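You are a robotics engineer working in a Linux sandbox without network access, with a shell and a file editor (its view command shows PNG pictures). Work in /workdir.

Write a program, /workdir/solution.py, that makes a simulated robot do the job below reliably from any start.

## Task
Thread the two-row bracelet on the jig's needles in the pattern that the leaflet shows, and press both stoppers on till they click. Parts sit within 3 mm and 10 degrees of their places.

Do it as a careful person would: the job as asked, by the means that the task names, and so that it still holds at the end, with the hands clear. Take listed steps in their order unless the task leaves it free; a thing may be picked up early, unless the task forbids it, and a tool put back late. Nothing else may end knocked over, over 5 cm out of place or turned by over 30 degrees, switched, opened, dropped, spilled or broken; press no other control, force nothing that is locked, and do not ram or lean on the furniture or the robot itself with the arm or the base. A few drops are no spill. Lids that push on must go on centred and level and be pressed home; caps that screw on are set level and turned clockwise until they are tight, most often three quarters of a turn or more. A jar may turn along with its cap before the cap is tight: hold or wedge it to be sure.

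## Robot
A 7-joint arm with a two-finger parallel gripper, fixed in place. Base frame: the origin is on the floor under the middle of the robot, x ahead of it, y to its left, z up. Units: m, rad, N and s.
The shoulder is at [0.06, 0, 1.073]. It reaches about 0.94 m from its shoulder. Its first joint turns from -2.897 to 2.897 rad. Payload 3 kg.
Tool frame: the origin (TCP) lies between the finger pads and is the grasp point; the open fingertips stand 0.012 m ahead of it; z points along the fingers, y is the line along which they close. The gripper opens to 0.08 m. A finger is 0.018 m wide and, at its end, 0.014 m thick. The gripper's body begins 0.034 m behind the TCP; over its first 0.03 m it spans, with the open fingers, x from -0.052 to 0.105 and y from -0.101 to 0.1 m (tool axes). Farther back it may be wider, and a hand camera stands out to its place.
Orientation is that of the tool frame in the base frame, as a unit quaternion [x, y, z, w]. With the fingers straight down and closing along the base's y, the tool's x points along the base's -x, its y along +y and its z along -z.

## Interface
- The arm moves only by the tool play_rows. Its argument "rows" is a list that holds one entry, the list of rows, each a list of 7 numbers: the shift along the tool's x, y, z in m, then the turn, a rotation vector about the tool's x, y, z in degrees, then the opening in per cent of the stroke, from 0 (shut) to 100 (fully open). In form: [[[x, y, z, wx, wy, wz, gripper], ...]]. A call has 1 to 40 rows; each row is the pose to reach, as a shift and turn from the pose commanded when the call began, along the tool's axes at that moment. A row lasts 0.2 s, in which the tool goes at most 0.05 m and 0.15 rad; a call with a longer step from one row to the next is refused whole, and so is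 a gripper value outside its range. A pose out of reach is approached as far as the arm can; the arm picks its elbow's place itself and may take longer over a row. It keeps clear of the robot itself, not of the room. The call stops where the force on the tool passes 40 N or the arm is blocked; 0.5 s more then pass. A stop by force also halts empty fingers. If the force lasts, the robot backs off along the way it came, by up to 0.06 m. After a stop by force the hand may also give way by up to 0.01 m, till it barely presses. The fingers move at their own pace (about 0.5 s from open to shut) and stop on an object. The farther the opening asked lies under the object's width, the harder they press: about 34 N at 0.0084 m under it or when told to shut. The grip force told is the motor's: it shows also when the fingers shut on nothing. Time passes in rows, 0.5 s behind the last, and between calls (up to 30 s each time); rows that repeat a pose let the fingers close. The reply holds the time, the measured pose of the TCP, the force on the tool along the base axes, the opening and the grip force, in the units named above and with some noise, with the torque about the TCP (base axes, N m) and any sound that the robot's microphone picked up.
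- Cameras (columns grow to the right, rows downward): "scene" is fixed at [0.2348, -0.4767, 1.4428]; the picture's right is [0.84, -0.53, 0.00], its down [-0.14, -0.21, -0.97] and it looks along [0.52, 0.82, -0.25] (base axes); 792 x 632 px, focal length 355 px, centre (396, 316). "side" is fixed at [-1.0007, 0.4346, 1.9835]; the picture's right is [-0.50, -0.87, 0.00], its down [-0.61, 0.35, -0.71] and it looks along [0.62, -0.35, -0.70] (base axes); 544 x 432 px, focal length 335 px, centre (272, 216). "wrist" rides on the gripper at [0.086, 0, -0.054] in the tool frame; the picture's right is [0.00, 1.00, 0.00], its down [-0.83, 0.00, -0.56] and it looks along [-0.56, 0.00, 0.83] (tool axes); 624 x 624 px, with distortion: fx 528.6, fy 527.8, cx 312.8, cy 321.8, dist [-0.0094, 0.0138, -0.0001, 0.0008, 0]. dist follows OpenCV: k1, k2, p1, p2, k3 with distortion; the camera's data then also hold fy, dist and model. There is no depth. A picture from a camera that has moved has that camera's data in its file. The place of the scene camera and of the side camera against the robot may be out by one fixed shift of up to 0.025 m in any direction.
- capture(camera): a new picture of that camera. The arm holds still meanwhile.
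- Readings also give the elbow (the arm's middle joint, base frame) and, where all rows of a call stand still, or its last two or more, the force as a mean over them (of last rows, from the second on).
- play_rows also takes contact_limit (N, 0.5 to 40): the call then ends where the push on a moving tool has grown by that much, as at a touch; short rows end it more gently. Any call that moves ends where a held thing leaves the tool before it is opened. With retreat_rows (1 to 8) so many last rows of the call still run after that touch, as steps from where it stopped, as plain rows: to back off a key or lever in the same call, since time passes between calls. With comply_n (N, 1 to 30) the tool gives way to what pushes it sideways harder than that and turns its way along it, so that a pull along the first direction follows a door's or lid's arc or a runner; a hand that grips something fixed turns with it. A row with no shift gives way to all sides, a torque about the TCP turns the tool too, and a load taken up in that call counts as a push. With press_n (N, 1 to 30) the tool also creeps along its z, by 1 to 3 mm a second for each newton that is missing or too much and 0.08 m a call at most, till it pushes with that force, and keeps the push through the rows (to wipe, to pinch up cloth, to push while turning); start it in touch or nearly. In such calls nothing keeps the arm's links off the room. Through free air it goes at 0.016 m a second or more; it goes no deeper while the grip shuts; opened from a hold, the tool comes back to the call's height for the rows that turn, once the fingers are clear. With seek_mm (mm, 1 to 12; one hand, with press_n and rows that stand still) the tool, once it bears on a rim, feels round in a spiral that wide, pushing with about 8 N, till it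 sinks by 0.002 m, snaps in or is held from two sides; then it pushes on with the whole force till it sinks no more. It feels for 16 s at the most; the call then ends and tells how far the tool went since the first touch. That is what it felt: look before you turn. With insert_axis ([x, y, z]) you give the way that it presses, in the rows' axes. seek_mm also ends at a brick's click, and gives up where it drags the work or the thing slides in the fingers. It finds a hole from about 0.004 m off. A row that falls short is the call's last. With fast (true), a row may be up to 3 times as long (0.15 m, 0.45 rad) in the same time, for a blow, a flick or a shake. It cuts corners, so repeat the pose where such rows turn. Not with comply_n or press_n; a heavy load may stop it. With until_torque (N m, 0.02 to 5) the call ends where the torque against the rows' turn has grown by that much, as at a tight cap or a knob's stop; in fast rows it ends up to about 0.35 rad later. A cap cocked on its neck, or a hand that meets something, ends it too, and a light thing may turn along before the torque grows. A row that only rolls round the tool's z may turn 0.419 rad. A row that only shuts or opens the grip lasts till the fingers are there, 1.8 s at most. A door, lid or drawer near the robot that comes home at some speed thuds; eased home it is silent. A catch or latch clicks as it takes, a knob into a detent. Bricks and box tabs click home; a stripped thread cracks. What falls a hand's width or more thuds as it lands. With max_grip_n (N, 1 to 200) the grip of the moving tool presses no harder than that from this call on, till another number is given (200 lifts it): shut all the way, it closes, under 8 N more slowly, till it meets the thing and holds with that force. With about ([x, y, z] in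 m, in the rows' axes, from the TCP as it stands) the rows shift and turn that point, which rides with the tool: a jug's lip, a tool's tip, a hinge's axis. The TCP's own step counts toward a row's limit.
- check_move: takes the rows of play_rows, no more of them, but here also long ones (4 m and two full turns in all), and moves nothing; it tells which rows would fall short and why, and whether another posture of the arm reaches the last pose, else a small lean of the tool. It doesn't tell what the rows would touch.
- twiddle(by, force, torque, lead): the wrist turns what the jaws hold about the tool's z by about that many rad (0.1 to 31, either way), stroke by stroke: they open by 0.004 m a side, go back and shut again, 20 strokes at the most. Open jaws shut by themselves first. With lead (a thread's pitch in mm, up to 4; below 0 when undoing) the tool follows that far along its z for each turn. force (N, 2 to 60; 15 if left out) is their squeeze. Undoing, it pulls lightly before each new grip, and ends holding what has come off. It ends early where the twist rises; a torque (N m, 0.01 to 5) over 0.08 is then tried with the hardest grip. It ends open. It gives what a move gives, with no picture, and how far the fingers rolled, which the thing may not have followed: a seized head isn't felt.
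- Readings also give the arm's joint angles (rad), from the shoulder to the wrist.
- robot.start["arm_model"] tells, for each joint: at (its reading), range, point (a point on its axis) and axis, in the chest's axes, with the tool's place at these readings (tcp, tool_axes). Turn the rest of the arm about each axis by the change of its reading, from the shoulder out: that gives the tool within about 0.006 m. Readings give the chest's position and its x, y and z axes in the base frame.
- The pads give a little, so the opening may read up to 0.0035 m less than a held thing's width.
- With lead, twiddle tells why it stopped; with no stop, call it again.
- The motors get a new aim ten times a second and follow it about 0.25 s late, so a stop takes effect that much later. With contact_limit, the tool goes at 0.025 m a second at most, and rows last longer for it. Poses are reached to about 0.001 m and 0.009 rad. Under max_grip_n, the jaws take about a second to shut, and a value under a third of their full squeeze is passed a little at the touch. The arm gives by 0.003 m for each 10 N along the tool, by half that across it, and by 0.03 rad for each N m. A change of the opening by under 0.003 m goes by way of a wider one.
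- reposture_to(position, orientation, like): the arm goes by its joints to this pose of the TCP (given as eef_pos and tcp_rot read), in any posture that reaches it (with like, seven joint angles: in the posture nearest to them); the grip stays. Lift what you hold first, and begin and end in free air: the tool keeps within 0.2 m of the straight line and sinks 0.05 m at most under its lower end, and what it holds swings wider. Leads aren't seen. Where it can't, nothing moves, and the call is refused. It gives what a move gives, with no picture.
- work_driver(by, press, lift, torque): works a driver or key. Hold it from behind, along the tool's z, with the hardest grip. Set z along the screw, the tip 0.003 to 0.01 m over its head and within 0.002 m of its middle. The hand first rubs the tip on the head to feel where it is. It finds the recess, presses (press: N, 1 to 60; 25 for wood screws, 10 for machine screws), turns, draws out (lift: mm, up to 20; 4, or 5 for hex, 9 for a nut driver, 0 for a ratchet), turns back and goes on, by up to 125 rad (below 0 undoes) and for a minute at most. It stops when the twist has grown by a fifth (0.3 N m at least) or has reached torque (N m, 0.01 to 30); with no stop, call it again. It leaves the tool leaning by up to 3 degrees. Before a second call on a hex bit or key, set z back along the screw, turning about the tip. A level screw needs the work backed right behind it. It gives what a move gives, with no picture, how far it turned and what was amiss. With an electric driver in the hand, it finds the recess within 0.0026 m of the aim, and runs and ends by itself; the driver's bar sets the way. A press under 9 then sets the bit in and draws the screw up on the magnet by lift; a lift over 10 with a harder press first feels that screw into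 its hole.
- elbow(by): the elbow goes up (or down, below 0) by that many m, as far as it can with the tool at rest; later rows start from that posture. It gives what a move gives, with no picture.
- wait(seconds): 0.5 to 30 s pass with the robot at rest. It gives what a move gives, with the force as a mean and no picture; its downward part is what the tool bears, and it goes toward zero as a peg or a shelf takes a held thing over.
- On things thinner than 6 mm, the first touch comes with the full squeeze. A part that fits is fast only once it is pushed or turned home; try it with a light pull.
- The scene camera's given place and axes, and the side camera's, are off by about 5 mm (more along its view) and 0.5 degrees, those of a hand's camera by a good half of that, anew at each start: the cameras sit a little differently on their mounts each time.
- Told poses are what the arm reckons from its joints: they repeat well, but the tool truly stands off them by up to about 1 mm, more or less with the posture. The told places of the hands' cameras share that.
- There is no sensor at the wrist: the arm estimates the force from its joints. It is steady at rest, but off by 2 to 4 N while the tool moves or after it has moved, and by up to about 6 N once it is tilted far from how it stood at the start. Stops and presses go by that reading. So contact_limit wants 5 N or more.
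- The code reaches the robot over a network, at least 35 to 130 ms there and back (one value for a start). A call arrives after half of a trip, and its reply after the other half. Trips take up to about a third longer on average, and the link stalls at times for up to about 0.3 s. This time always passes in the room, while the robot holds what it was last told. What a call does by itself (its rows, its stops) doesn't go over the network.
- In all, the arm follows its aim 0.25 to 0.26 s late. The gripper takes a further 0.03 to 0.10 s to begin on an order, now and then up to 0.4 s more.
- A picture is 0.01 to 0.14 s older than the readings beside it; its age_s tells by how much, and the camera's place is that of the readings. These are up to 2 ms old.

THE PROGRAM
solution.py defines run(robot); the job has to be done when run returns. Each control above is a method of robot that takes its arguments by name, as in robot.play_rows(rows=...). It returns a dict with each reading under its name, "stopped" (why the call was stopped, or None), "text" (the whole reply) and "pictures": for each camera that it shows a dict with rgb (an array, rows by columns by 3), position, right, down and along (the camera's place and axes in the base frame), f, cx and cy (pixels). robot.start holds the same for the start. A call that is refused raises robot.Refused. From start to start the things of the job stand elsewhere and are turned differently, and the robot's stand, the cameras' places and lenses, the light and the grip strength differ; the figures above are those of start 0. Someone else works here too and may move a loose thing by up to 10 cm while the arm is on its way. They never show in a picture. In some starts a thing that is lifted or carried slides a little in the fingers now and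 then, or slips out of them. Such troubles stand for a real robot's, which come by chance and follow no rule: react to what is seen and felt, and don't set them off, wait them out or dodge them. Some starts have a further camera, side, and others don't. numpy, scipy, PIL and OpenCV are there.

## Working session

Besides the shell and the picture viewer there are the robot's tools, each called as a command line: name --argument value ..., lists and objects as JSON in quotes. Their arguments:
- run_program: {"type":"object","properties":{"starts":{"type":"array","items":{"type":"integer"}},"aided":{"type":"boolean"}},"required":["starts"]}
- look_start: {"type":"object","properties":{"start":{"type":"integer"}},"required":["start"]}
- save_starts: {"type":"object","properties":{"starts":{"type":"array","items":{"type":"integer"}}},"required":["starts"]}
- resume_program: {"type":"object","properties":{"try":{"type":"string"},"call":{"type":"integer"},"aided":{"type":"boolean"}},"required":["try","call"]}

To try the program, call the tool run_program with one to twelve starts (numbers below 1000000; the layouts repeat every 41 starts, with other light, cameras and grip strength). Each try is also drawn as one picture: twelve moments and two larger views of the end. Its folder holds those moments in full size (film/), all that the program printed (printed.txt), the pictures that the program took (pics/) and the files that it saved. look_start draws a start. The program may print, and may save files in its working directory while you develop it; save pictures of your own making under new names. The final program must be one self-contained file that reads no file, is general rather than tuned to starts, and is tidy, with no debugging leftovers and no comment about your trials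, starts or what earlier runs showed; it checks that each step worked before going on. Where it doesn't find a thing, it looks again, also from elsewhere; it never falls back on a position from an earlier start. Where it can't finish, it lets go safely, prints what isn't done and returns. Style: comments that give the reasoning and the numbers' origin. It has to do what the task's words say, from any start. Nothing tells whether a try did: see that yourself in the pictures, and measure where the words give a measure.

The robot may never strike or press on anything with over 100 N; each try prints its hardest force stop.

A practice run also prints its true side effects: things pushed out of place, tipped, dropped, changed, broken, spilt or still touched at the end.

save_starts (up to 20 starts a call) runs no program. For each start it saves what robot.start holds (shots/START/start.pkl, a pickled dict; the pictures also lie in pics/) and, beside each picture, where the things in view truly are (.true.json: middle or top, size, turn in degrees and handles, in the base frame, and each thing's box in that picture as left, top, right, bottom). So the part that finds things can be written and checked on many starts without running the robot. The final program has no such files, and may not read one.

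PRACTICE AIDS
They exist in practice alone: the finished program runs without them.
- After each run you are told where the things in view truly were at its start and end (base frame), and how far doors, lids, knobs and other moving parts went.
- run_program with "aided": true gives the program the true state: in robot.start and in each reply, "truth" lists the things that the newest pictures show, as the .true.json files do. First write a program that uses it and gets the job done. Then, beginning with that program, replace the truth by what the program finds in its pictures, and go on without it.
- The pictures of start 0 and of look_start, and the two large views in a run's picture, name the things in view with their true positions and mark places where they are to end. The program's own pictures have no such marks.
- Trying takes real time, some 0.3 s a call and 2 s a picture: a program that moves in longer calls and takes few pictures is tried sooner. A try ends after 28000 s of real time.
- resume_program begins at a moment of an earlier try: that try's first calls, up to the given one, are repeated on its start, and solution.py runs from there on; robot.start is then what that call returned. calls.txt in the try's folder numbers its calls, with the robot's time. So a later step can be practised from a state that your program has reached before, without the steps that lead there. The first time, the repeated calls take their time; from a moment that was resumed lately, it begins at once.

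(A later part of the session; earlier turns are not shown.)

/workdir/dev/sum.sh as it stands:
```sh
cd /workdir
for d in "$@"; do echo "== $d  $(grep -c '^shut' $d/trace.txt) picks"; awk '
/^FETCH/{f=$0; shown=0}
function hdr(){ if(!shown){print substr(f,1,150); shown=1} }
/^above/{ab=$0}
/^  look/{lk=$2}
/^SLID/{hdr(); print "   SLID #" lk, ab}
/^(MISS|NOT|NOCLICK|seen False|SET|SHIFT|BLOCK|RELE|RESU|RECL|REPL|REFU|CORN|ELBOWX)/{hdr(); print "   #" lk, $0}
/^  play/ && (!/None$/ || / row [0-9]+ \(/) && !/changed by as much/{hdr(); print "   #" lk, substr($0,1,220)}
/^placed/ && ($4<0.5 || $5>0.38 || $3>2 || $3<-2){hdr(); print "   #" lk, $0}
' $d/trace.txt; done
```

View /workdir/dev/a.png

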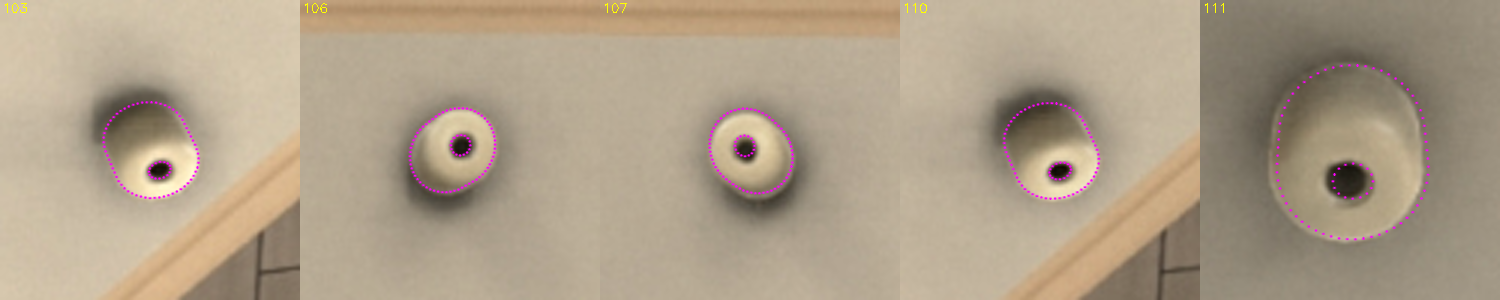

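run_program --starts '[86,99,100,101,103,104,105,106,107,108,109,123]' --aided true

```text
start 86: the program ran to its end; ended at 684 s after 494 calls; force stops 0; side effects: none; picture: runs/044_start86/film.png
truly, at the start (base frame, m): end bar middle [0.396, 0.324, 0.745], turned 85.0 degrees; teal barrel bead middle [0.175, 0.408, 0.747], turned 4.0 degrees; cream barrel bead middle [0.342, 0.475, 0.747], turned -30.0 degrees; spacer bar middle [0.519, 0.263, 0.748], turned 64.0 degrees; cream barrel bead middle [0.074, 0.523, 0.747], turned 78.0 degrees; orange barrel bead middle [0.281, 0.742, 0.747], turned -69.0 degrees; spacer bar middle [0.699, 0.314, 0.744], turned 98.0 degrees; orange barrel bead middle [0.009, 0.605, 0.747], turned -45.0 degrees; teal barrel bead middle [0.331, 0.315, 0.747], turned 133.0 degrees; spacer bar middle [0.629, 0.339, 0.744], turned -141.0 degrees; orange barrel bead middle [0.208, 0.588, 0.751], turned 139.0 degrees; cream barrel bead middle [0.028, 0.654, 0.747], turned 144.0 degrees; spacer bar middle [0.291, 0.373, 0.744], turned -139.0 degrees; cream barrel bead middle [0.224, 0.39, 0.747], turned -106.0 degrees; end bar middle [0.388, 0.25, 0.745], turned 9.0 degrees; bead stopper middle [0.664, 0.039, 0.747], turned -39.0 degrees
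truly, at the end (base frame, m): end bar middle [0.406, 0.406, 0.896], turned 135.0 degrees; teal barrel bead middle [0.399, 0.413, 0.777], turned 5.0 degrees; cream barrel bead middle [0.399, 0.413, 0.883], turned -66.0 degrees; spacer bar middle [0.406, 0.406, 0.872], turned -45.0 degrees; cream barrel bead middle [0.399, 0.412, 0.8], turned 50.0 degrees; orange barrel bead middle [0.413, 0.399, 0.838], turned -6.0 degrees; spacer bar middle [0.406, 0.406, 0.789], turned 135.0 degrees; orange barrel bead middle [0.399, 0.413, 0.823], turned -45.0 degrees; teal barrel bead middle [0.413, 0.399, 0.823], turned -24.0 degrees; teal barrel bead middle [0.399, 0.413, 0.838], turned 179.0 degrees; orange barrel bead middle [0.399, 0.413, 0.861], turned 50.0 degrees; spacer bar middle [0.406, 0.406, 0.849], turned -45.0 degrees; orange barrel bead middle [0.413, 0.399, 0.8], turned 172.0 degrees; cream barrel bead middle [0.413, 0.399, 0.777], turned 141.0 degrees; spacer bar middle [0.406, 0.405, 0.811], turned -45.0 degrees; cream barrel bead middle [0.414, 0.399, 0.861], turned -96.0 degrees
The bracelet is threaded as the leaflet shows, and both stoppers have clicked.

start 99: the program ran to its end; ended at 719 s after 495 calls; force stops 0; side effects: none; picture: runs/044_start99/film.png
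truly, at the start (base frame, m): end bar middle [0.569, -0.343, 0.749], turned 165.0 degrees; teal barrel bead middle [0.419, 0.116, 0.747], turned 32.0 degrees; cream barrel bead middle [0.738, 0.389, 0.747], turned 3.0 degrees; spacer bar middle [0.503, -0.149, 0.748], turned -98.0 degrees; cream barrel bead middle [0.564, 0.391, 0.751], turned -118.0 degrees; orange barrel bead middle [0.52, 0.024, 0.747], turned 172.0 degrees; spacer bar middle [0.492, 0.105, 0.744], turned 87.0 degrees; orange barrel bead middle [0.695, 0.507, 0.747], turned 54.0 degrees; teal barrel bead middle [0.694, 0.263, 0.747], turned 83.0 degrees; teal barrel bead middle [0.439, 0.147, 0.747], turned 47.0 degrees; orange barrel bead middle [0.445, 0.472, 0.747], turned -137.0 degrees; spacer bar middle [0.489, -0.098, 0.744], turned -98.0 degrees; orange barrel bead middle [0.704, 0.324, 0.747], turned 109.0 degrees; cream barrel bead middle [0.717, 0.452, 0.747], turned 143.0 degrees; spacer bar middle [0.422, -0.201, 0.744], turned -68.0 degrees; cream barrel bead middle [0.548, 0.23, 0.751], turned -19.0 degrees
truly, at the end (base frame, m): end bar middle [0.574, 0.07, 0.896], turned 90.0 degrees; teal barrel bead middle [0.574, 0.081, 0.838], turned 32.0 degrees; cream barrel bead middle [0.574, 0.06, 0.861], turned 33.0 degrees; spacer bar middle [0.573, 0.07, 0.872], turned -91.0 degrees; cream barrel bead middle [0.574, 0.08, 0.8], turned -110.0 degrees; orange barrel bead middle [0.573, 0.061, 0.838], turned -113.0 degrees; spacer bar middle [0.574, 0.07, 0.789], turned 90.0 degrees; orange barrel bead middle [0.574, 0.081, 0.861], turned 99.0 degrees; teal barrel bead middle [0.574, 0.061, 0.883], turned 155.0 degrees; teal barrel bead middle [0.574, 0.061, 0.823], turned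 47.0 degrees; orange barrel bead middle [0.574, 0.08, 0.823], turned -160.0 degrees; spacer bar middle [0.573, 0.071, 0.849], turned 90.0 degrees; orange barrel bead middle [0.574, 0.061, 0.8], turned 89.0 degrees; cream barrel bead middle [0.574, 0.081, 0.883], turned -171.0 degrees; spacer bar middle [0.575, 0.07, 0.811], turned -90.0 degrees; cream barrel bead middle [0.574, 0.061, 0.777], turned -20.0 degrees
The bracelet is threaded as the leaflet shows, and both stoppers have clicked.

start 100: the program ran to its end; ended at 651 s after 484 calls; force stops 0; side effects: none; picture: runs/044_start100/film.png
truly, at the start (base frame, m): end bar middle [0.553, 0.128, 0.749], turned 149.0 degrees; teal barrel bead middle [0.355, 0.618, 0.747], turned -88.0 degrees; cream barrel bead middle [0.048, 0.551, 0.747], turned -126.0 degrees; spacer bar middle [0.669, 0.085, 0.748], turned 65.0 degrees; cream barrel bead middle [0.424, 0.319, 0.747], turned -142.0 degrees; orange barrel bead middle [0.283, 0.353, 0.747], turned -73.0 degrees; spacer bar middle [0.337, 0.346, 0.744], turned 161.0 degrees; orange barrel bead middle [0.309, 0.676, 0.747], turned -143.0 degrees; teal barrel bead middle [0.128, 0.554, 0.751], turned 66.0 degrees; teal barrel bead middle [0.205, 0.578, 0.751], turned -36.0 degrees; orange barrel bead middle [0.141, 0.457, 0.747], turned 14.0 degrees; spacer bar middle [0.625, 0.361, 0.744], turned 150.0 degrees; orange barrel bead middle [0.081, 0.686, 0.747], turned 131.0 degrees; cream barrel bead middle [0.195, 0.783, 0.747], turned 48.0 degrees; spacer bar middle [0.313, 0.296, 0.744], turned -122.0 degrees; cream barrel bead middle [0.225, 0.38, 0.747], turned -176.0 degrees
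truly, at the end (base frame, m): end bar middle [0.406, 0.406, 0.896], turned 134.0 degrees; teal barrel bead middle [0.399, 0.413, 0.838], turned -23.0 degrees; cream barrel bead middle [0.413, 0.398, 0.777], turned -126.0 degrees; spacer bar middle [0.406, 0.406, 0.811], turned 132.0 degrees; cream barrel bead middle [0.413, 0.399, 0.861], turned -127.0 degrees; orange barrel bead middle [0.399, 0.413, 0.861], turned -98.0 degrees; spacer bar middle [0.405, 0.406, 0.872], turned 135.0 degrees; orange barrel bead middle [0.414, 0.399, 0.838], turned -158.0 degrees; teal barrel bead middle [0.413, 0.398, 0.883], turned 156.0 degrees; teal barrel bead middle [0.399, 0.413, 0.777], turned -37.0 degrees; orange barrel bead middle [0.399, 0.414, 0.823], turned 16.0 degrees; spacer bar middle [0.407, 0.406, 0.849], turned 135.0 degrees; orange barrel bead middle [0.413, 0.398, 0.8], turned 130.0 degrees; cream barrel bead middle [0.399, 0.413, 0.883], turned 93.0 degrees; spacer bar middle [0.406, 0.405, 0.789], turned -44.0 degrees; cream barrel bead middle [0.398, 0.413, 0.8], turned -135.0 degrees
The bracelet is threaded as the leaflet shows, and both stoppers have clicked.

start 101: the program ran to its end; ended at 717 s after 487 calls; force stops 0; side effects: none; picture: runs/044_start101/film.png
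truly, at the start (base frame, m): end bar middle [0.082, -0.653, 0.745], turned 155.0 degrees; teal barrel bead middle [0.466, -0.3, 0.747], turned 55.0 degrees; cream barrel bead middle [0.817, -0.239, 0.747], turned 176.0 degrees; cream barrel bead middle [0.804, -0.286, 0.747], turned -87.0 degrees; orange barrel bead middle [0.401, -0.3, 0.747], turned -83.0 degrees; spacer bar middle [0.142, -0.685, 0.744], turned 156.0 degrees; orange barrel bead middle [0.691, -0.342, 0.747], turned -97.0 degrees; teal barrel bead middle [0.756, -0.307, 0.747], turned 106.0 degrees; teal barrel bead middle [0.316, -0.326, 0.747], turned 54.0 degrees; orange barrel bead middle [0.572, -0.061, 0.747], turned 11.0 degrees; spacer bar middle [0.393, -0.617, 0.744], turned 175.0 degrees; orange barrel bead middle [0.422, -0.237, 0.747], turned 103.0 degrees; cream barrel bead middle [0.547, -0.178, 0.751], turned 111.0 degrees; cream barrel bead middle [0.734, -0.094, 0.747], turned 112.0 degrees; teal barrel bead middle [0.63, 0.001, 0.747], turned 4.0 degrees; end bar middle [0.384, -0.361, 0.745], turned 43.0 degrees
truly, at the end (base frame, m): end bar middle [0.455, -0.406, 0.765], turned -135.0 degrees; teal barrel bead middle [0.449, -0.414, 0.883], turned 49.0 degrees; cream barrel bead middle [0.463, -0.399, 0.8], turned -144.0 degrees; spacer bar middle [0.456, -0.406, 0.789], turned -135.0 degrees; cream barrel bead middle [0.463, -0.399, 0.883], turned -22.0 degrees; orange barrel bead middle [0.449, -0.413, 0.838], turned -113.0 degrees; spacer bar middle [0.456, -0.405, 0.849], turned 45.0 degrees; orange barrel bead middle [0.463, -0.399, 0.861], turned -25.0 degrees; teal barrel bead middle [0.463, -0.399, 0.838], turned 102.0 degrees; teal barrel bead middle [0.449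, -0.413, 0.823], turned 54.0 degrees; orange barrel bead middle [0.448, -0.413, 0.8], turned 13.0 degrees; spacer bar middle [0.456, -0.406, 0.811], turned -135.0 degrees; orange barrel bead middle [0.463, -0.399, 0.823], turned 104.0 degrees; cream barrel bead middle [0.449, -0.413, 0.861], turned 21.0 degrees; spacer bar middle [0.456, -0.407, 0.872], turned -135.0 degrees; cream barrel bead middle [0.449, -0.414, 0.777], turned 112.0 degrees
The bracelet is threaded as the leaflet shows, and both stoppers have clicked.

start 103: the program ran to its end; ended at 677 s after 485 calls; force stops 0; side effects: none; picture: runs/044_start103/film.png
truly, at the start (base frame, m): end bar middle [0.517, -0.14, 0.749], turned -68.0 degrees; teal barrel bead middle [0.521, 0.546, 0.747], turned 21.0 degrees; cream barrel bead middle [0.358, 0.476, 0.747], turned 23.0 degrees; spacer bar middle [0.586, -0.203, 0.744], turned 95.0 degrees; cream barrel bead middle [0.343, 0.203, 0.747], turned -106.0 degrees; orange barrel bead middle [0.369, 0.131, 0.747], turned -176.0 degrees; spacer bar middle [0.515, -0.208, 0.748], turned -79.0 degrees; orange barrel bead middle [0.6, 0.565, 0.747], turned 8.0 degrees; teal barrel bead middle [0.342, 0.382, 0.747], turned -100.0 degrees; teal barrel bead middle [0.632, 0.37, 0.747], turned -115.0 degrees; orange barrel bead middle [0.613, 0.312, 0.747], turned 145.0 degrees; spacer bar middle [0.357, -0.103, 0.744], turned -41.0 degrees; orange barrel bead middle [0.43, 0.113, 0.747], turned 99.0 degrees; cream barrel bead middle [0.342, 0.305, 0.747], turned -77.0 degrees; spacer bar middle [0.367, 0.069, 0.744], turned -55.0 degrees; cream barrel bead middle [0.463, 0.253, 0.747], turned 7.0 degrees
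truly, at the end (base frame, m): end bar middle [0.504, 0.141, 0.765], turned -90.0 degrees; teal barrel bead middle [0.503, 0.132, 0.823], turned 21.0 degrees; cream barrel bead middle [0.503, 0.131, 0.861], turned 68.0 degrees; spacer bar middle [0.503, 0.141, 0.872], turned 90.0 degrees; cream barrel bead middle [0.503, 0.152, 0.8], turned -110.0 degrees; orange barrel bead middle [0.503, 0.152, 0.861], turned 53.0 degrees; teal barrel bead middle [0.503, 0.151, 0.777], turned -101.0 degrees; teal barrel bead middle [0.503, 0.152, 0.838], turned -40.0 degrees; orange barrel bead middle [0.503, 0.152, 0.823], turned -156.0 degrees; spacer bar middle [0.503, 0.142, 0.849], turned -90.0 degrees; spacer bar middle [0.502, 0.142, 0.812], turned -90.0 degrees; cream barrel bead middle [0.503, 0.152, 0.884], turned 12.0 degrees; teal barrel bead middle [0.503, 0.131, 0.884], turned 93.0 degrees; end bar middle [0.503, 0.141, 0.896], turned -90.0 degrees; bead stopper middle [0.503, 0.151, 0.909], turned 177.0 degrees; bead stopper middle [0.503, 0.131, 0.909], turned -86.0 degrees
The bracelet is threaded as the leaflet shows, and both stoppers have clicked.

start 104: the program ran to its end; ended at 718 s after 496 calls; force stops 0; side effects: none; picture: runs/044_start104/film.png
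truly, at the start (base frame, m): end bar middle [0.469, 0.103, 0.745], turned -117.0 degrees; cream barrel bead middle [0.642, 0.139, 0.747], turned 153.0 degrees; spacer bar middle [0.588, -0.039, 0.744], turned 25.0 degrees; cream barrel bead middle [0.52, 0.35, 0.751], turned -150.0 degrees; orange barrel bead middle [0.579, 0.38, 0.751], turned 84.0 degrees; spacer bar middle [0.475, -0.109, 0.744], turned 45.0 degrees; orange barrel bead middle [0.499, 0.078, 0.747], turned 41.0 degrees; teal barrel bead middle [0.536, 0.463, 0.747], turned 105.0 degrees; teal barrel bead middle [0.471, 0.027, 0.747], turned -96.0 degrees; orange barrel bead middle [0.525, 0.128, 0.747], turned -110.0 degrees; spacer bar middle [0.511, -0.024, 0.744], turned 18.0 degrees; orange barrel bead middle [0.727, 0.46, 0.747], turned -141.0 degrees; cream barrel bead middle [0.46, 0.264, 0.747], turned -28.0 degrees; spacer bar middle [0.633, -0.409, 0.744], turned 57.0 degrees; cream barrel bead middle [0.557, 0.067, 0.747], turned 59.0 degrees; teal barrel bead middle [0.755, 0.371, 0.747], turned 4.0 degrees
truly, at the end (base frame, m): end bar middle [0.61, 0.036, 0.896], turned -90.0 degrees; teal barrel bead middle [0.61, 0.026, 0.883], turned -138.0 degrees; cream barrel bead middle [0.609, 0.026, 0.861], turned 143.0 degrees; spacer bar middle [0.61, 0.035, 0.872], turned 90.0 degrees; cream barrel bead middle [0.61, 0.045, 0.8], turned 126.0 degrees; orange barrel bead middle [0.609, 0.025, 0.8], turned 84.0 degrees; spacer bar middle [0.609, 0.035, 0.811], turned 90.0 degrees; orange barrel bead middle [0.61, 0.025, 0.838], turned 11.0 degrees; teal barrel bead middle [0.61, 0.046, 0.777], turned 131.0 degrees; teal barrel bead middle [0.61, 0.026, 0.823], turned -96.0 degrees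; orange barrel bead middle [0.609, 0.045, 0.823], turned -110.0 degrees; spacer bar middle [0.609, 0.036, 0.789], turned 89.0 degrees; orange barrel bead middle [0.609, 0.046, 0.861], turned -96.0 degrees; cream barrel bead middle [0.609, 0.025, 0.777], turned -25.0 degrees; spacer bar middle [0.609, 0.036, 0.849], turned 90.0 degrees; cream barrel bead middle [0.61, 0.046, 0.883], turned 155.0 degrees
The bracelet is threaded as the leaflet shows, and both stoppers have clicked.

start 105: the program ran to its end; ended at 701 s after 495 calls; force stops 0; side effects: none; picture: runs/044_start105/film.png
truly, at the start (base frame, m): end bar middle [0.634, -0.102, 0.745], turned -10.0 degrees; teal barrel bead middle [0.391, 0.197, 0.747], turned -17.0 degrees; cream barrel bead middle [0.447, 0.465, 0.751], turned -117.0 degrees; spacer bar middle [0.4, 0.105, 0.744], turned -177.0 degrees; cream barrel bead middle [0.37, 0.575, 0.747], turned -53.0 degrees; orange barrel bead middle [0.496, 0.498, 0.751], turned -146.0 degrees; spacer bar middle [0.514, -0.068, 0.748], turned 29.0 degrees; orange barrel bead middle [0.371, 0.441, 0.747], turned 169.0 degrees; teal barrel bead middle [0.416, 0.16, 0.747], turned 110.0 degrees; teal barrel bead middle [0.44, 0.518, 0.751], turned -142.0 degrees; orange barrel bead middle [0.471, 0.588, 0.747], turned 95.0 degrees; spacer bar middle [0.367, -0.028, 0.744], turned 28.0 degrees; orange barrel bead middle [0.509, 0.457, 0.751], turned 111.0 degrees; cream barrel bead middle [0.583, 0.571, 0.747], turned -148.0 degrees; spacer bar middle [0.483, 0.046, 0.744], turned 143.0 degrees; cream barrel bead middle [0.521, 0.555, 0.747], turned 35.0 degrees
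truly, at the end (base frame, m): end bar middle [0.503, 0.142, 0.765], turned 91.0 degrees; teal barrel bead middle [0.503, 0.151, 0.777], turned -31.0 degrees; cream barrel bead middle [0.503, 0.131, 0.777], turned -115.0 degrees; spacer bar middle [0.503, 0.141, 0.811], turned -90.0 degrees; cream barrel bead middle [0.504, 0.131, 0.861], turned -74.0 degrees; spacer bar middle [0.504, 0.141, 0.789], turned 91.0 degrees; orange barrel bead middle [0.503, 0.152, 0.861], turned 89.0 degrees; teal barrel bead middle [0.503, 0.152, 0.838], turned -157.0 degrees; orange barrel bead middle [0.504, 0.132, 0.838], turned 96.0 degrees; spacer bar middle [0.503, 0.141, 0.849], turned 87.0 degrees; orange barrel bead middle [0.503, 0.152, 0.823], turned 111.0 degrees; cream barrel bead middle [0.504, 0.151, 0.883], turned -104.0 degrees; spacer bar middle [0.503, 0.141, 0.872], turned 90.0 degrees; cream barrel bead middle [0.503, 0.151, 0.8], turned 35.0 degrees; teal barrel bead middle [0.504, 0.132, 0.883], turned -177.0 degrees; end bar middle [0.503, 0.142, 0.896], turned -90.0 degrees
The bracelet is threaded as the leaflet shows, and both stoppers have clicked.

start 106: the program ran to its end; ended at 710 s after 484 calls; force stops 0; side effects: none; picture: runs/044_start106/film.png
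truly, at the start (base frame, m): end bar middle [0.421, -0.179, 0.745], turned 19.0 degrees; teal barrel bead middle [0.634, 0.33, 0.751], turned -154.0 degrees; cream barrel bead middle [0.419, 0.278, 0.747], turned 46.0 degrees; spacer bar middle [0.732, -0.105, 0.744], turned -91.0 degrees; cream barrel bead middle [0.496, 0.351, 0.751], turned 150.0 degrees; orange barrel bead middle [0.486, 0.18, 0.747], turned 36.0 degrees; spacer bar middle [0.427, 0.123, 0.744], turned 17.0 degrees; orange barrel bead middle [0.448, 0.361, 0.747], turned -96.0 degrees; teal barrel bead middle [0.469, 0.576, 0.747], turned -20.0 degrees; teal barrel bead middle [0.705, 0.495, 0.747], turned -30.0 degrees; orange barrel bead middle [0.413, 0.377, 0.747], turned -42.0 degrees; spacer bar middle [0.704, -0.234, 0.744], turned -33.0 degrees; orange barrel bead middle [0.527, 0.523, 0.751], turned -27.0 degrees; cream barrel bead middle [0.717, 0.352, 0.747], turned -150.0 degrees; spacer bar middle [0.598, -0.295, 0.744], turned -82.0 degrees; cream barrel bead middle [0.693, 0.553, 0.747], turned 168.0 degrees
truly, at the end (base frame, m): end bar middle [0.574, 0.141, 0.765], turned 90.0 degrees; teal barrel bead middle [0.574, 0.151, 0.838], turned 115.0 degrees; cream barrel bead middle [0.575, 0.131, 0.777], turned 47.0 degrees; spacer bar middle [0.574, 0.141, 0.872], turned -90.0 degrees; cream barrel bead middle [0.574, 0.152, 0.8], turned 86.0 degrees; orange barrel bead middle [0.574, 0.151, 0.823], turned 121.0 degrees; spacer bar middle [0.575, 0.141, 0.789], turned 90.0 degrees; orange barrel bead middle [0.574, 0.131, 0.838], turned 174.0 degrees; teal barrel bead middle [0.575, 0.152, 0.777], turned -21.0 degrees; teal barrel bead middle [0.574, 0.131, 0.883],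 turned 29.0 degrees; orange barrel bead middle [0.574, 0.132, 0.8], turned -59.0 degrees; spacer bar middle [0.574, 0.142, 0.849], turned 90.0 degrees; orange barrel bead middle [0.574, 0.152, 0.861], turned -27.0 degrees; cream barrel bead middle [0.574, 0.131, 0.861], turned -55.0 degrees; spacer bar middle [0.574, 0.142, 0.811], turned -90.0 degrees; cream barrel bead middle [0.574, 0.151, 0.883], turned -143.0 degrees
The bracelet is threaded as the leaflet shows, and both stoppers have clicked.

start 107: the program ran to its end; ended at 691 s after 484 calls; force stops 0; side effects: none; picture: runs/044_start107/film.png
truly, at the start (base frame, m): end bar middle [0.58, -0.032, 0.745], turned 128.0 degrees; teal barrel bead middle [0.741, 0.326, 0.747], turned -102.0 degrees; cream barrel bead middle [0.55, 0.272, 0.751], turned 26.0 degrees; spacer bar middle [0.502, 0.063, 0.744], turned 138.0 degrees; cream barrel bead middle [0.803, 0.413, 0.747], turned 100.0 degrees; orange barrel bead middle [0.539, 0.152, 0.747], turned -30.0 degrees; spacer bar middle [0.488, -0.232, 0.744], turned 128.0 degrees; orange barrel bead middle [0.493, 0.175, 0.747], turned -45.0 degrees; teal barrel bead middle [0.773, 0.285, 0.747], turned -88.0 degrees; teal barrel bead middle [0.482, 0.503, 0.747], turned -127.0 degrees; orange barrel bead middle [0.503, 0.425, 0.747], turned -14.0 degrees; spacer bar middle [0.632, -0.355, 0.744], turned 32.0 degrees; orange barrel bead middle [0.62, 0.231, 0.751], turned 65.0 degrees; cream barrel bead middle [0.61, 0.146, 0.747], turned -70.0 degrees; spacer bar middle [0.545, 0.036, 0.744], turned 75.0 degrees; cream barrel bead middle [0.497, 0.117, 0.747], turned 90.0 degrees
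truly, at the end (base frame, m): end bar middle [0.644, 0.071, 0.765], turned 90.0 degrees; teal barrel bead middle [0.645, 0.081, 0.838], turned -33.0 degrees; cream barrel bead middle [0.645, 0.081, 0.8], turned -64.0 degrees; spacer bar middle [0.645, 0.07, 0.789], turned 90.0 degrees; cream barrel bead middle [0.644, 0.081, 0.883], turned 0.0 degrees; orange barrel bead middle [0.644, 0.061, 0.838], turned -34.0 degrees; spacer bar middle [0.645, 0.07, 0.872], turned 90.0 degrees; orange barrel bead middle [0.644, 0.081, 0.823], turned -45.0 degrees; teal barrel bead middle [0.644, 0.061, 0.883], turned -13.0 degrees; teal barrel bead middle [0.644, 0.061, 0.823], turned -127.0 degrees; orange barrel bead middle [0.644, 0.081, 0.861], turned -68.0 degrees; spacer bar middle [0.644, 0.071, 0.811], turned 90.0 degrees; orange barrel bead middle [0.644, 0.061, 0.8], turned 66.0 degrees; cream barrel bead middle [0.644, 0.061, 0.861], turned -60.0 degrees; spacer bar middle [0.645, 0.07, 0.849], turned 91.0 degrees; cream barrel bead middle [0.645, 0.061, 0.777], turned 77.0 degrees
The bracelet is threaded as the leaflet shows, and both stoppers have clicked.

start 108: the program ran to its end; ended at 733 s after 499 calls; force stops 0; side effects: none; picture: runs/044_start108/film.png
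truly, at the start (base frame, m): end bar middle [0.496, -0.009, 0.745], turned -82.0 degrees; teal barrel bead middle [0.463, 0.266, 0.747], turned -141.0 degrees; cream barrel bead middle [0.54, 0.484, 0.747], turned 39.0 degrees; spacer bar middle [0.441, 0.111, 0.744], turned -43.0 degrees; cream barrel bead middle [0.772, 0.261, 0.747], turned 39.0 degrees; orange barrel bead middle [0.745, 0.444, 0.747], turned -128.0 degrees; spacer bar middle [0.46, -0.155, 0.744], turned 46.0 degrees; orange barrel bead middle [0.462, 0.042, 0.747], turned 45.0 degrees; teal barrel bead middle [0.526, 0.127, 0.747], turned 107.0 degrees; teal barrel bead middle [0.615, 0.471, 0.747], turned -65.0 degrees; orange barrel bead middle [0.572, 0.449, 0.747], turned -11.0 degrees; spacer bar middle [0.637, -0.272, 0.748], turned -172.0 degrees; orange barrel bead middle [0.467, 0.446, 0.747], turned -76.0 degrees; cream barrel bead middle [0.555, 0.216, 0.751], turned -178.0 degrees; spacer bar middle [0.731, -0.183, 0.744], turned -151.0 degrees; cream barrel bead middle [0.499, 0.079, 0.747], turned 110.0 degrees
truly, at the end (base frame, m): end bar middle [0.609, 0.035, 0.765], turned -90.0 degrees; teal barrel bead middle [0.609, 0.025, 0.823], turned -141.0 degrees; cream barrel bead middle [0.609, 0.046, 0.8], turned 38.0 degrees; spacer bar middle [0.61, 0.035, 0.811], turned -90.0 degrees; cream barrel bead middle [0.609, 0.046, 0.883], turned 150.0 degrees; orange barrel bead middle [0.61, 0.046, 0.861], turned -83.0 degrees; spacer bar middle [0.61, 0.035, 0.789], turned 91.0 degrees; orange barrel bead middle [0.609, 0.025, 0.8], turned 49.0 degrees; teal barrel bead middle [0.61, 0.046, 0.777], turned 107.0 degrees; teal barrel bead middle [0.61, 0.026, 0.883], turned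 -35.0 degrees; orange barrel bead middle [0.609, 0.046, 0.823], turned -8.0 degrees; spacer bar middle [0.609, 0.036, 0.872], turned -90.0 degrees; orange barrel bead middle [0.61, 0.026, 0.838], turned -75.0 degrees; cream barrel bead middle [0.609, 0.026, 0.777], turned -177.0 degrees; spacer bar middle [0.61, 0.035, 0.849], turned -89.0 degrees; cream barrel bead middle [0.61, 0.026, 0.861], turned 78.0 degrees
The bracelet is threaded as the leaflet shows, and both stoppers have clicked.

start 109: the program ran to its end; ended at 648 s after 479 calls; force stops 0; side effects: none; picture: runs/044_start109/film.png
truly, at the start (base frame, m): end bar middle [0.362, -0.173, 0.745], turned 51.0 degrees; teal barrel bead middle [0.881, -0.018, 0.747], turned 159.0 degrees; cream barrel bead middle [0.64, 0.152, 0.747], turned 141.0 degrees; spacer bar middle [0.262, -0.384, 0.748], turned -67.0 degrees; cream barrel bead middle [0.575, 0.083, 0.747], turned 59.0 degrees; orange barrel bead middle [0.503, 0.022, 0.747], turned 15.0 degrees; spacer bar middle [0.427, -0.191, 0.744], turned -48.0 degrees; orange barrel bead middle [0.778, 0.135, 0.747], turned -30.0 degrees; teal barrel bead middle [0.765, -0.133, 0.747], turned 51.0 degrees; teal barrel bead middle [0.405, -0.116, 0.747], turned -18.0 degrees; orange barrel bead middle [0.538, -0.123, 0.747], turned -116.0 degrees; spacer bar middle [0.218, -0.305, 0.744], turned -111.0 degrees; orange barrel bead middle [0.706, 0.204, 0.747], turned 21.0 degrees; cream barrel bead middle [0.483, -0.109, 0.747], turned -87.0 degrees; spacer bar middle [0.475, -0.056, 0.744], turned 157.0 degrees; cream barrel bead middle [0.822, -0.076, 0.747], turned 119.0 degrees
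truly, at the end (base frame, m): end bar middle [0.506, -0.206, 0.765], turned 43.0 degrees; teal barrel bead middle [0.499, -0.213, 0.883], turned -159.0 degrees; cream barrel bead middle [0.499, -0.214, 0.777], turned 142.0 degrees; spacer bar middle [0.506, -0.206, 0.849], turned -135.0 degrees; cream barrel bead middle [0.513, -0.198, 0.8], turned 60.0 degrees; orange barrel bead middle [0.513, -0.199, 0.823], turned 16.0 degrees; spacer bar middle [0.505, -0.206, 0.872], turned 45.0 degrees; orange barrel bead middle [0.5, -0.213, 0.8], turned -11.0 degrees; teal barrel bead middle [0.499, -0.213, 0.823], turned 136.0 degrees; teal barrel bead middle [0.514, -0.199, 0.777], turned -22.0 degrees; orange barrel bead middle [0.513, -0.198, 0.861], turned -130.0 degrees; spacer bar middle [0.506, -0.206, 0.789], turned -134.0 degrees; orange barrel bead middle [0.499, -0.213, 0.838], turned 22.0 degrees; cream barrel bead middle [0.513, -0.199, 0.883], turned 3.0 degrees; spacer bar middle [0.505, -0.206, 0.811], turned -135.0 degrees; cream barrel bead middle [0.499, -0.213, 0.861], turned 129.0 degrees
The bracelet is threaded as the leaflet shows, and both stoppers have clicked.

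start 123: the program ran to its end; ended at 750 s after 530 calls; force stops 0; side effects: none; picture: runs/044_start123/film.png
truly, at the start (base frame, m): end bar middle [0.589, 0.428, 0.749], turned 36.0 degrees; teal barrel bead middle [0.111, 0.634, 0.747], turned -12.0 degrees; cream barrel bead middle [0.192, 0.573, 0.747], turned -25.0 degrees; spacer bar middle [0.436, 0.403, 0.744], turned -2.0 degrees; cream barrel bead middle [0.35, 0.439, 0.747], turned 113.0 degrees; orange barrel bead middle [0.3, 0.473, 0.747], turned 50.0 degrees; spacer bar middle [0.692, 0.423, 0.744], turned 126.0 degrees; orange barrel bead middle [0.121, 0.72, 0.751], turned 61.0 degrees; teal barrel bead middle [0.237, 0.485, 0.747], turned 159.0 degrees; teal barrel bead middle [0.261, 0.775, 0.751], turned 16.0 degrees; orange barrel bead middle [0.255, 0.442, 0.747], turned -72.0 degrees; spacer bar middle [0.609, 0.358, 0.748], turned 60.0 degrees; orange barrel bead middle [0.124, 0.586, 0.747], turned 59.0 degrees; cream barrel bead middle [0.293, 0.839, 0.747], turned -49.0 degrees; spacer bar middle [0.549, 0.149, 0.744], turned -131.0 degrees; cream barrel bead middle [0.359, 0.785, 0.747], turned 26.0 degrees
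truly, at the end (base frame, m): end bar middle [0.406, 0.506, 0.765], turned -45.0 degrees; teal barrel bead middle [0.413, 0.499, 0.823], turned -12.0 degrees; cream barrel bead middle [0.399, 0.512, 0.8], turned -105.0 degrees; spacer bar middle [0.406, 0.506, 0.872], turned -45.0 degrees; cream barrel bead middle [0.413, 0.499, 0.777], turned -171.0 degrees; orange barrel bead middle [0.413, 0.499, 0.838], turned 25.0 degrees; spacer bar middle [0.405, 0.506, 0.849], turned 137.0 degrees; orange barrel bead middle [0.398, 0.513, 0.861], turned 1.0 degrees; teal barrel bead middle [0.399, 0.513, 0.777], turned 159.0 degrees; teal barrel bead middle [0.413, 0.498, 0.883], turned -71.0 degrees; orange barrel bead middle [0.399, 0.513, 0.823], turned -70.0 degrees; spacer bar middle [0.406, 0.506, 0.789], turned 135.0 degrees; orange barrel bead middle [0.413, 0.499, 0.8], turned 61.0 degrees; cream barrel bead middle [0.398, 0.513, 0.883], turned 11.0 degrees; spacer bar middle [0.406, 0.505, 0.811], turned -45.0 degrees; cream barrel bead middle [0.413, 0.499, 0.861], turned -79.0 degrees
The bracelet is threaded as the leaflet shows, and both stoppers have clicked.
```

```bash
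cd /workdir; sh dev/sum.sh runs/044_* 2>&1 | grep -v '^FETCH\|SLID' | cut -c1-170 | head -60; grep -h '^placed' runs/04[04]_*/trace.txt | awk '{k=$2; n[k]++; if(!(k in s)||$4<s[k])s[k]=$4; if($5>g[k])g[k]=$5; a=$3<0?-$3:$3; if(a>h[k])h[k]=a} END{for(k in n)print k,n[k],"minsup",s[k],"maxgap",g[k],"maxdh",h[k]}'
```

```text
== runs/044_start100  20 picks
== runs/044_start101  20 picks
   #88 SHIFT spacer [  51.64 -366.96    8.  ] [-25.98  15.     0.  ]
== runs/044_start103  20 picks
== runs/044_start104  20 picks
   #86 SHIFT spacer [-21.56 -74.21   4.  ] [-25.98 -15.     0.  ]
   #98 SHIFT teal [-15.12  70.32   7.43] [-15.    25.98   0.  ]
== runs/044_start105  20 picks
   #101 SHIFT end [  95.36 -443.62    5.  ] [-90.   0.   0.]
== runs/044_start106  20 picks
   #56 placed orange 0.3 0.8 0.39
== runs/044_start107  20 picks
   #32 BLOCK 4.9
   #88 seen False [-155.78 -302.15    4.  ] 0.91 0.89 True
== runs/044_start108  20 picks
   #63 BLOCK gone [0.   0.2  0.28] -0.01
   #64 seen False [  6.28 434.78   7.43] 0.85 0.9 True
   #64 SHIFT teal [ 62.97 377.72  11.43] [-30.   0.   0.]
== runs/044_start109  20 picks
== runs/044_start123  20 picks
   #19 BLOCK gone [-0.    0.31  0.66] 0.01
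   #20 seen False [-131.35 -247.53    5.  ] 0.85 0.93 True
   #20 SHIFT end [  75.18 -184.52    9.  ] [-25.98 -15.     0.  ]
   #97 SHIFT cream [156.78 315.42   7.43] [-27.5  -47.63   0.  ]
   #99 seen False [133.4  274.93   7.43] 0.86 0.96 True
   #99 RESURVEY cream
== runs/044_start86  20 picks

   # REFUSED reposture it found no way there; nothing moved
   # REFUSED reposture it found no way there; nothing moved
== runs/044_start99  20 picks
   #33 BLOCK gone [ 0.   -0.36 -0.98] 0.06
   #49 seen False [-153.05 -271.05    4.  ] 0.91 0.92 True
orange 92 minsup 0.69 maxgap 0.39 maxdh 1.4
end 46 minsup 0.72 maxgap 0.21 maxdh 1.6
spacer 92 minsup 0.73 maxgap 0.26 maxdh 2.0
cream 92 minsup 0.52 maxgap 0.06 maxdh 1.4
stopper 46 minsup 0.92 maxgap 0.08 maxdh 1.5
teal 92 minsup 0.79 maxgap 0.35 maxdh 1.3
```

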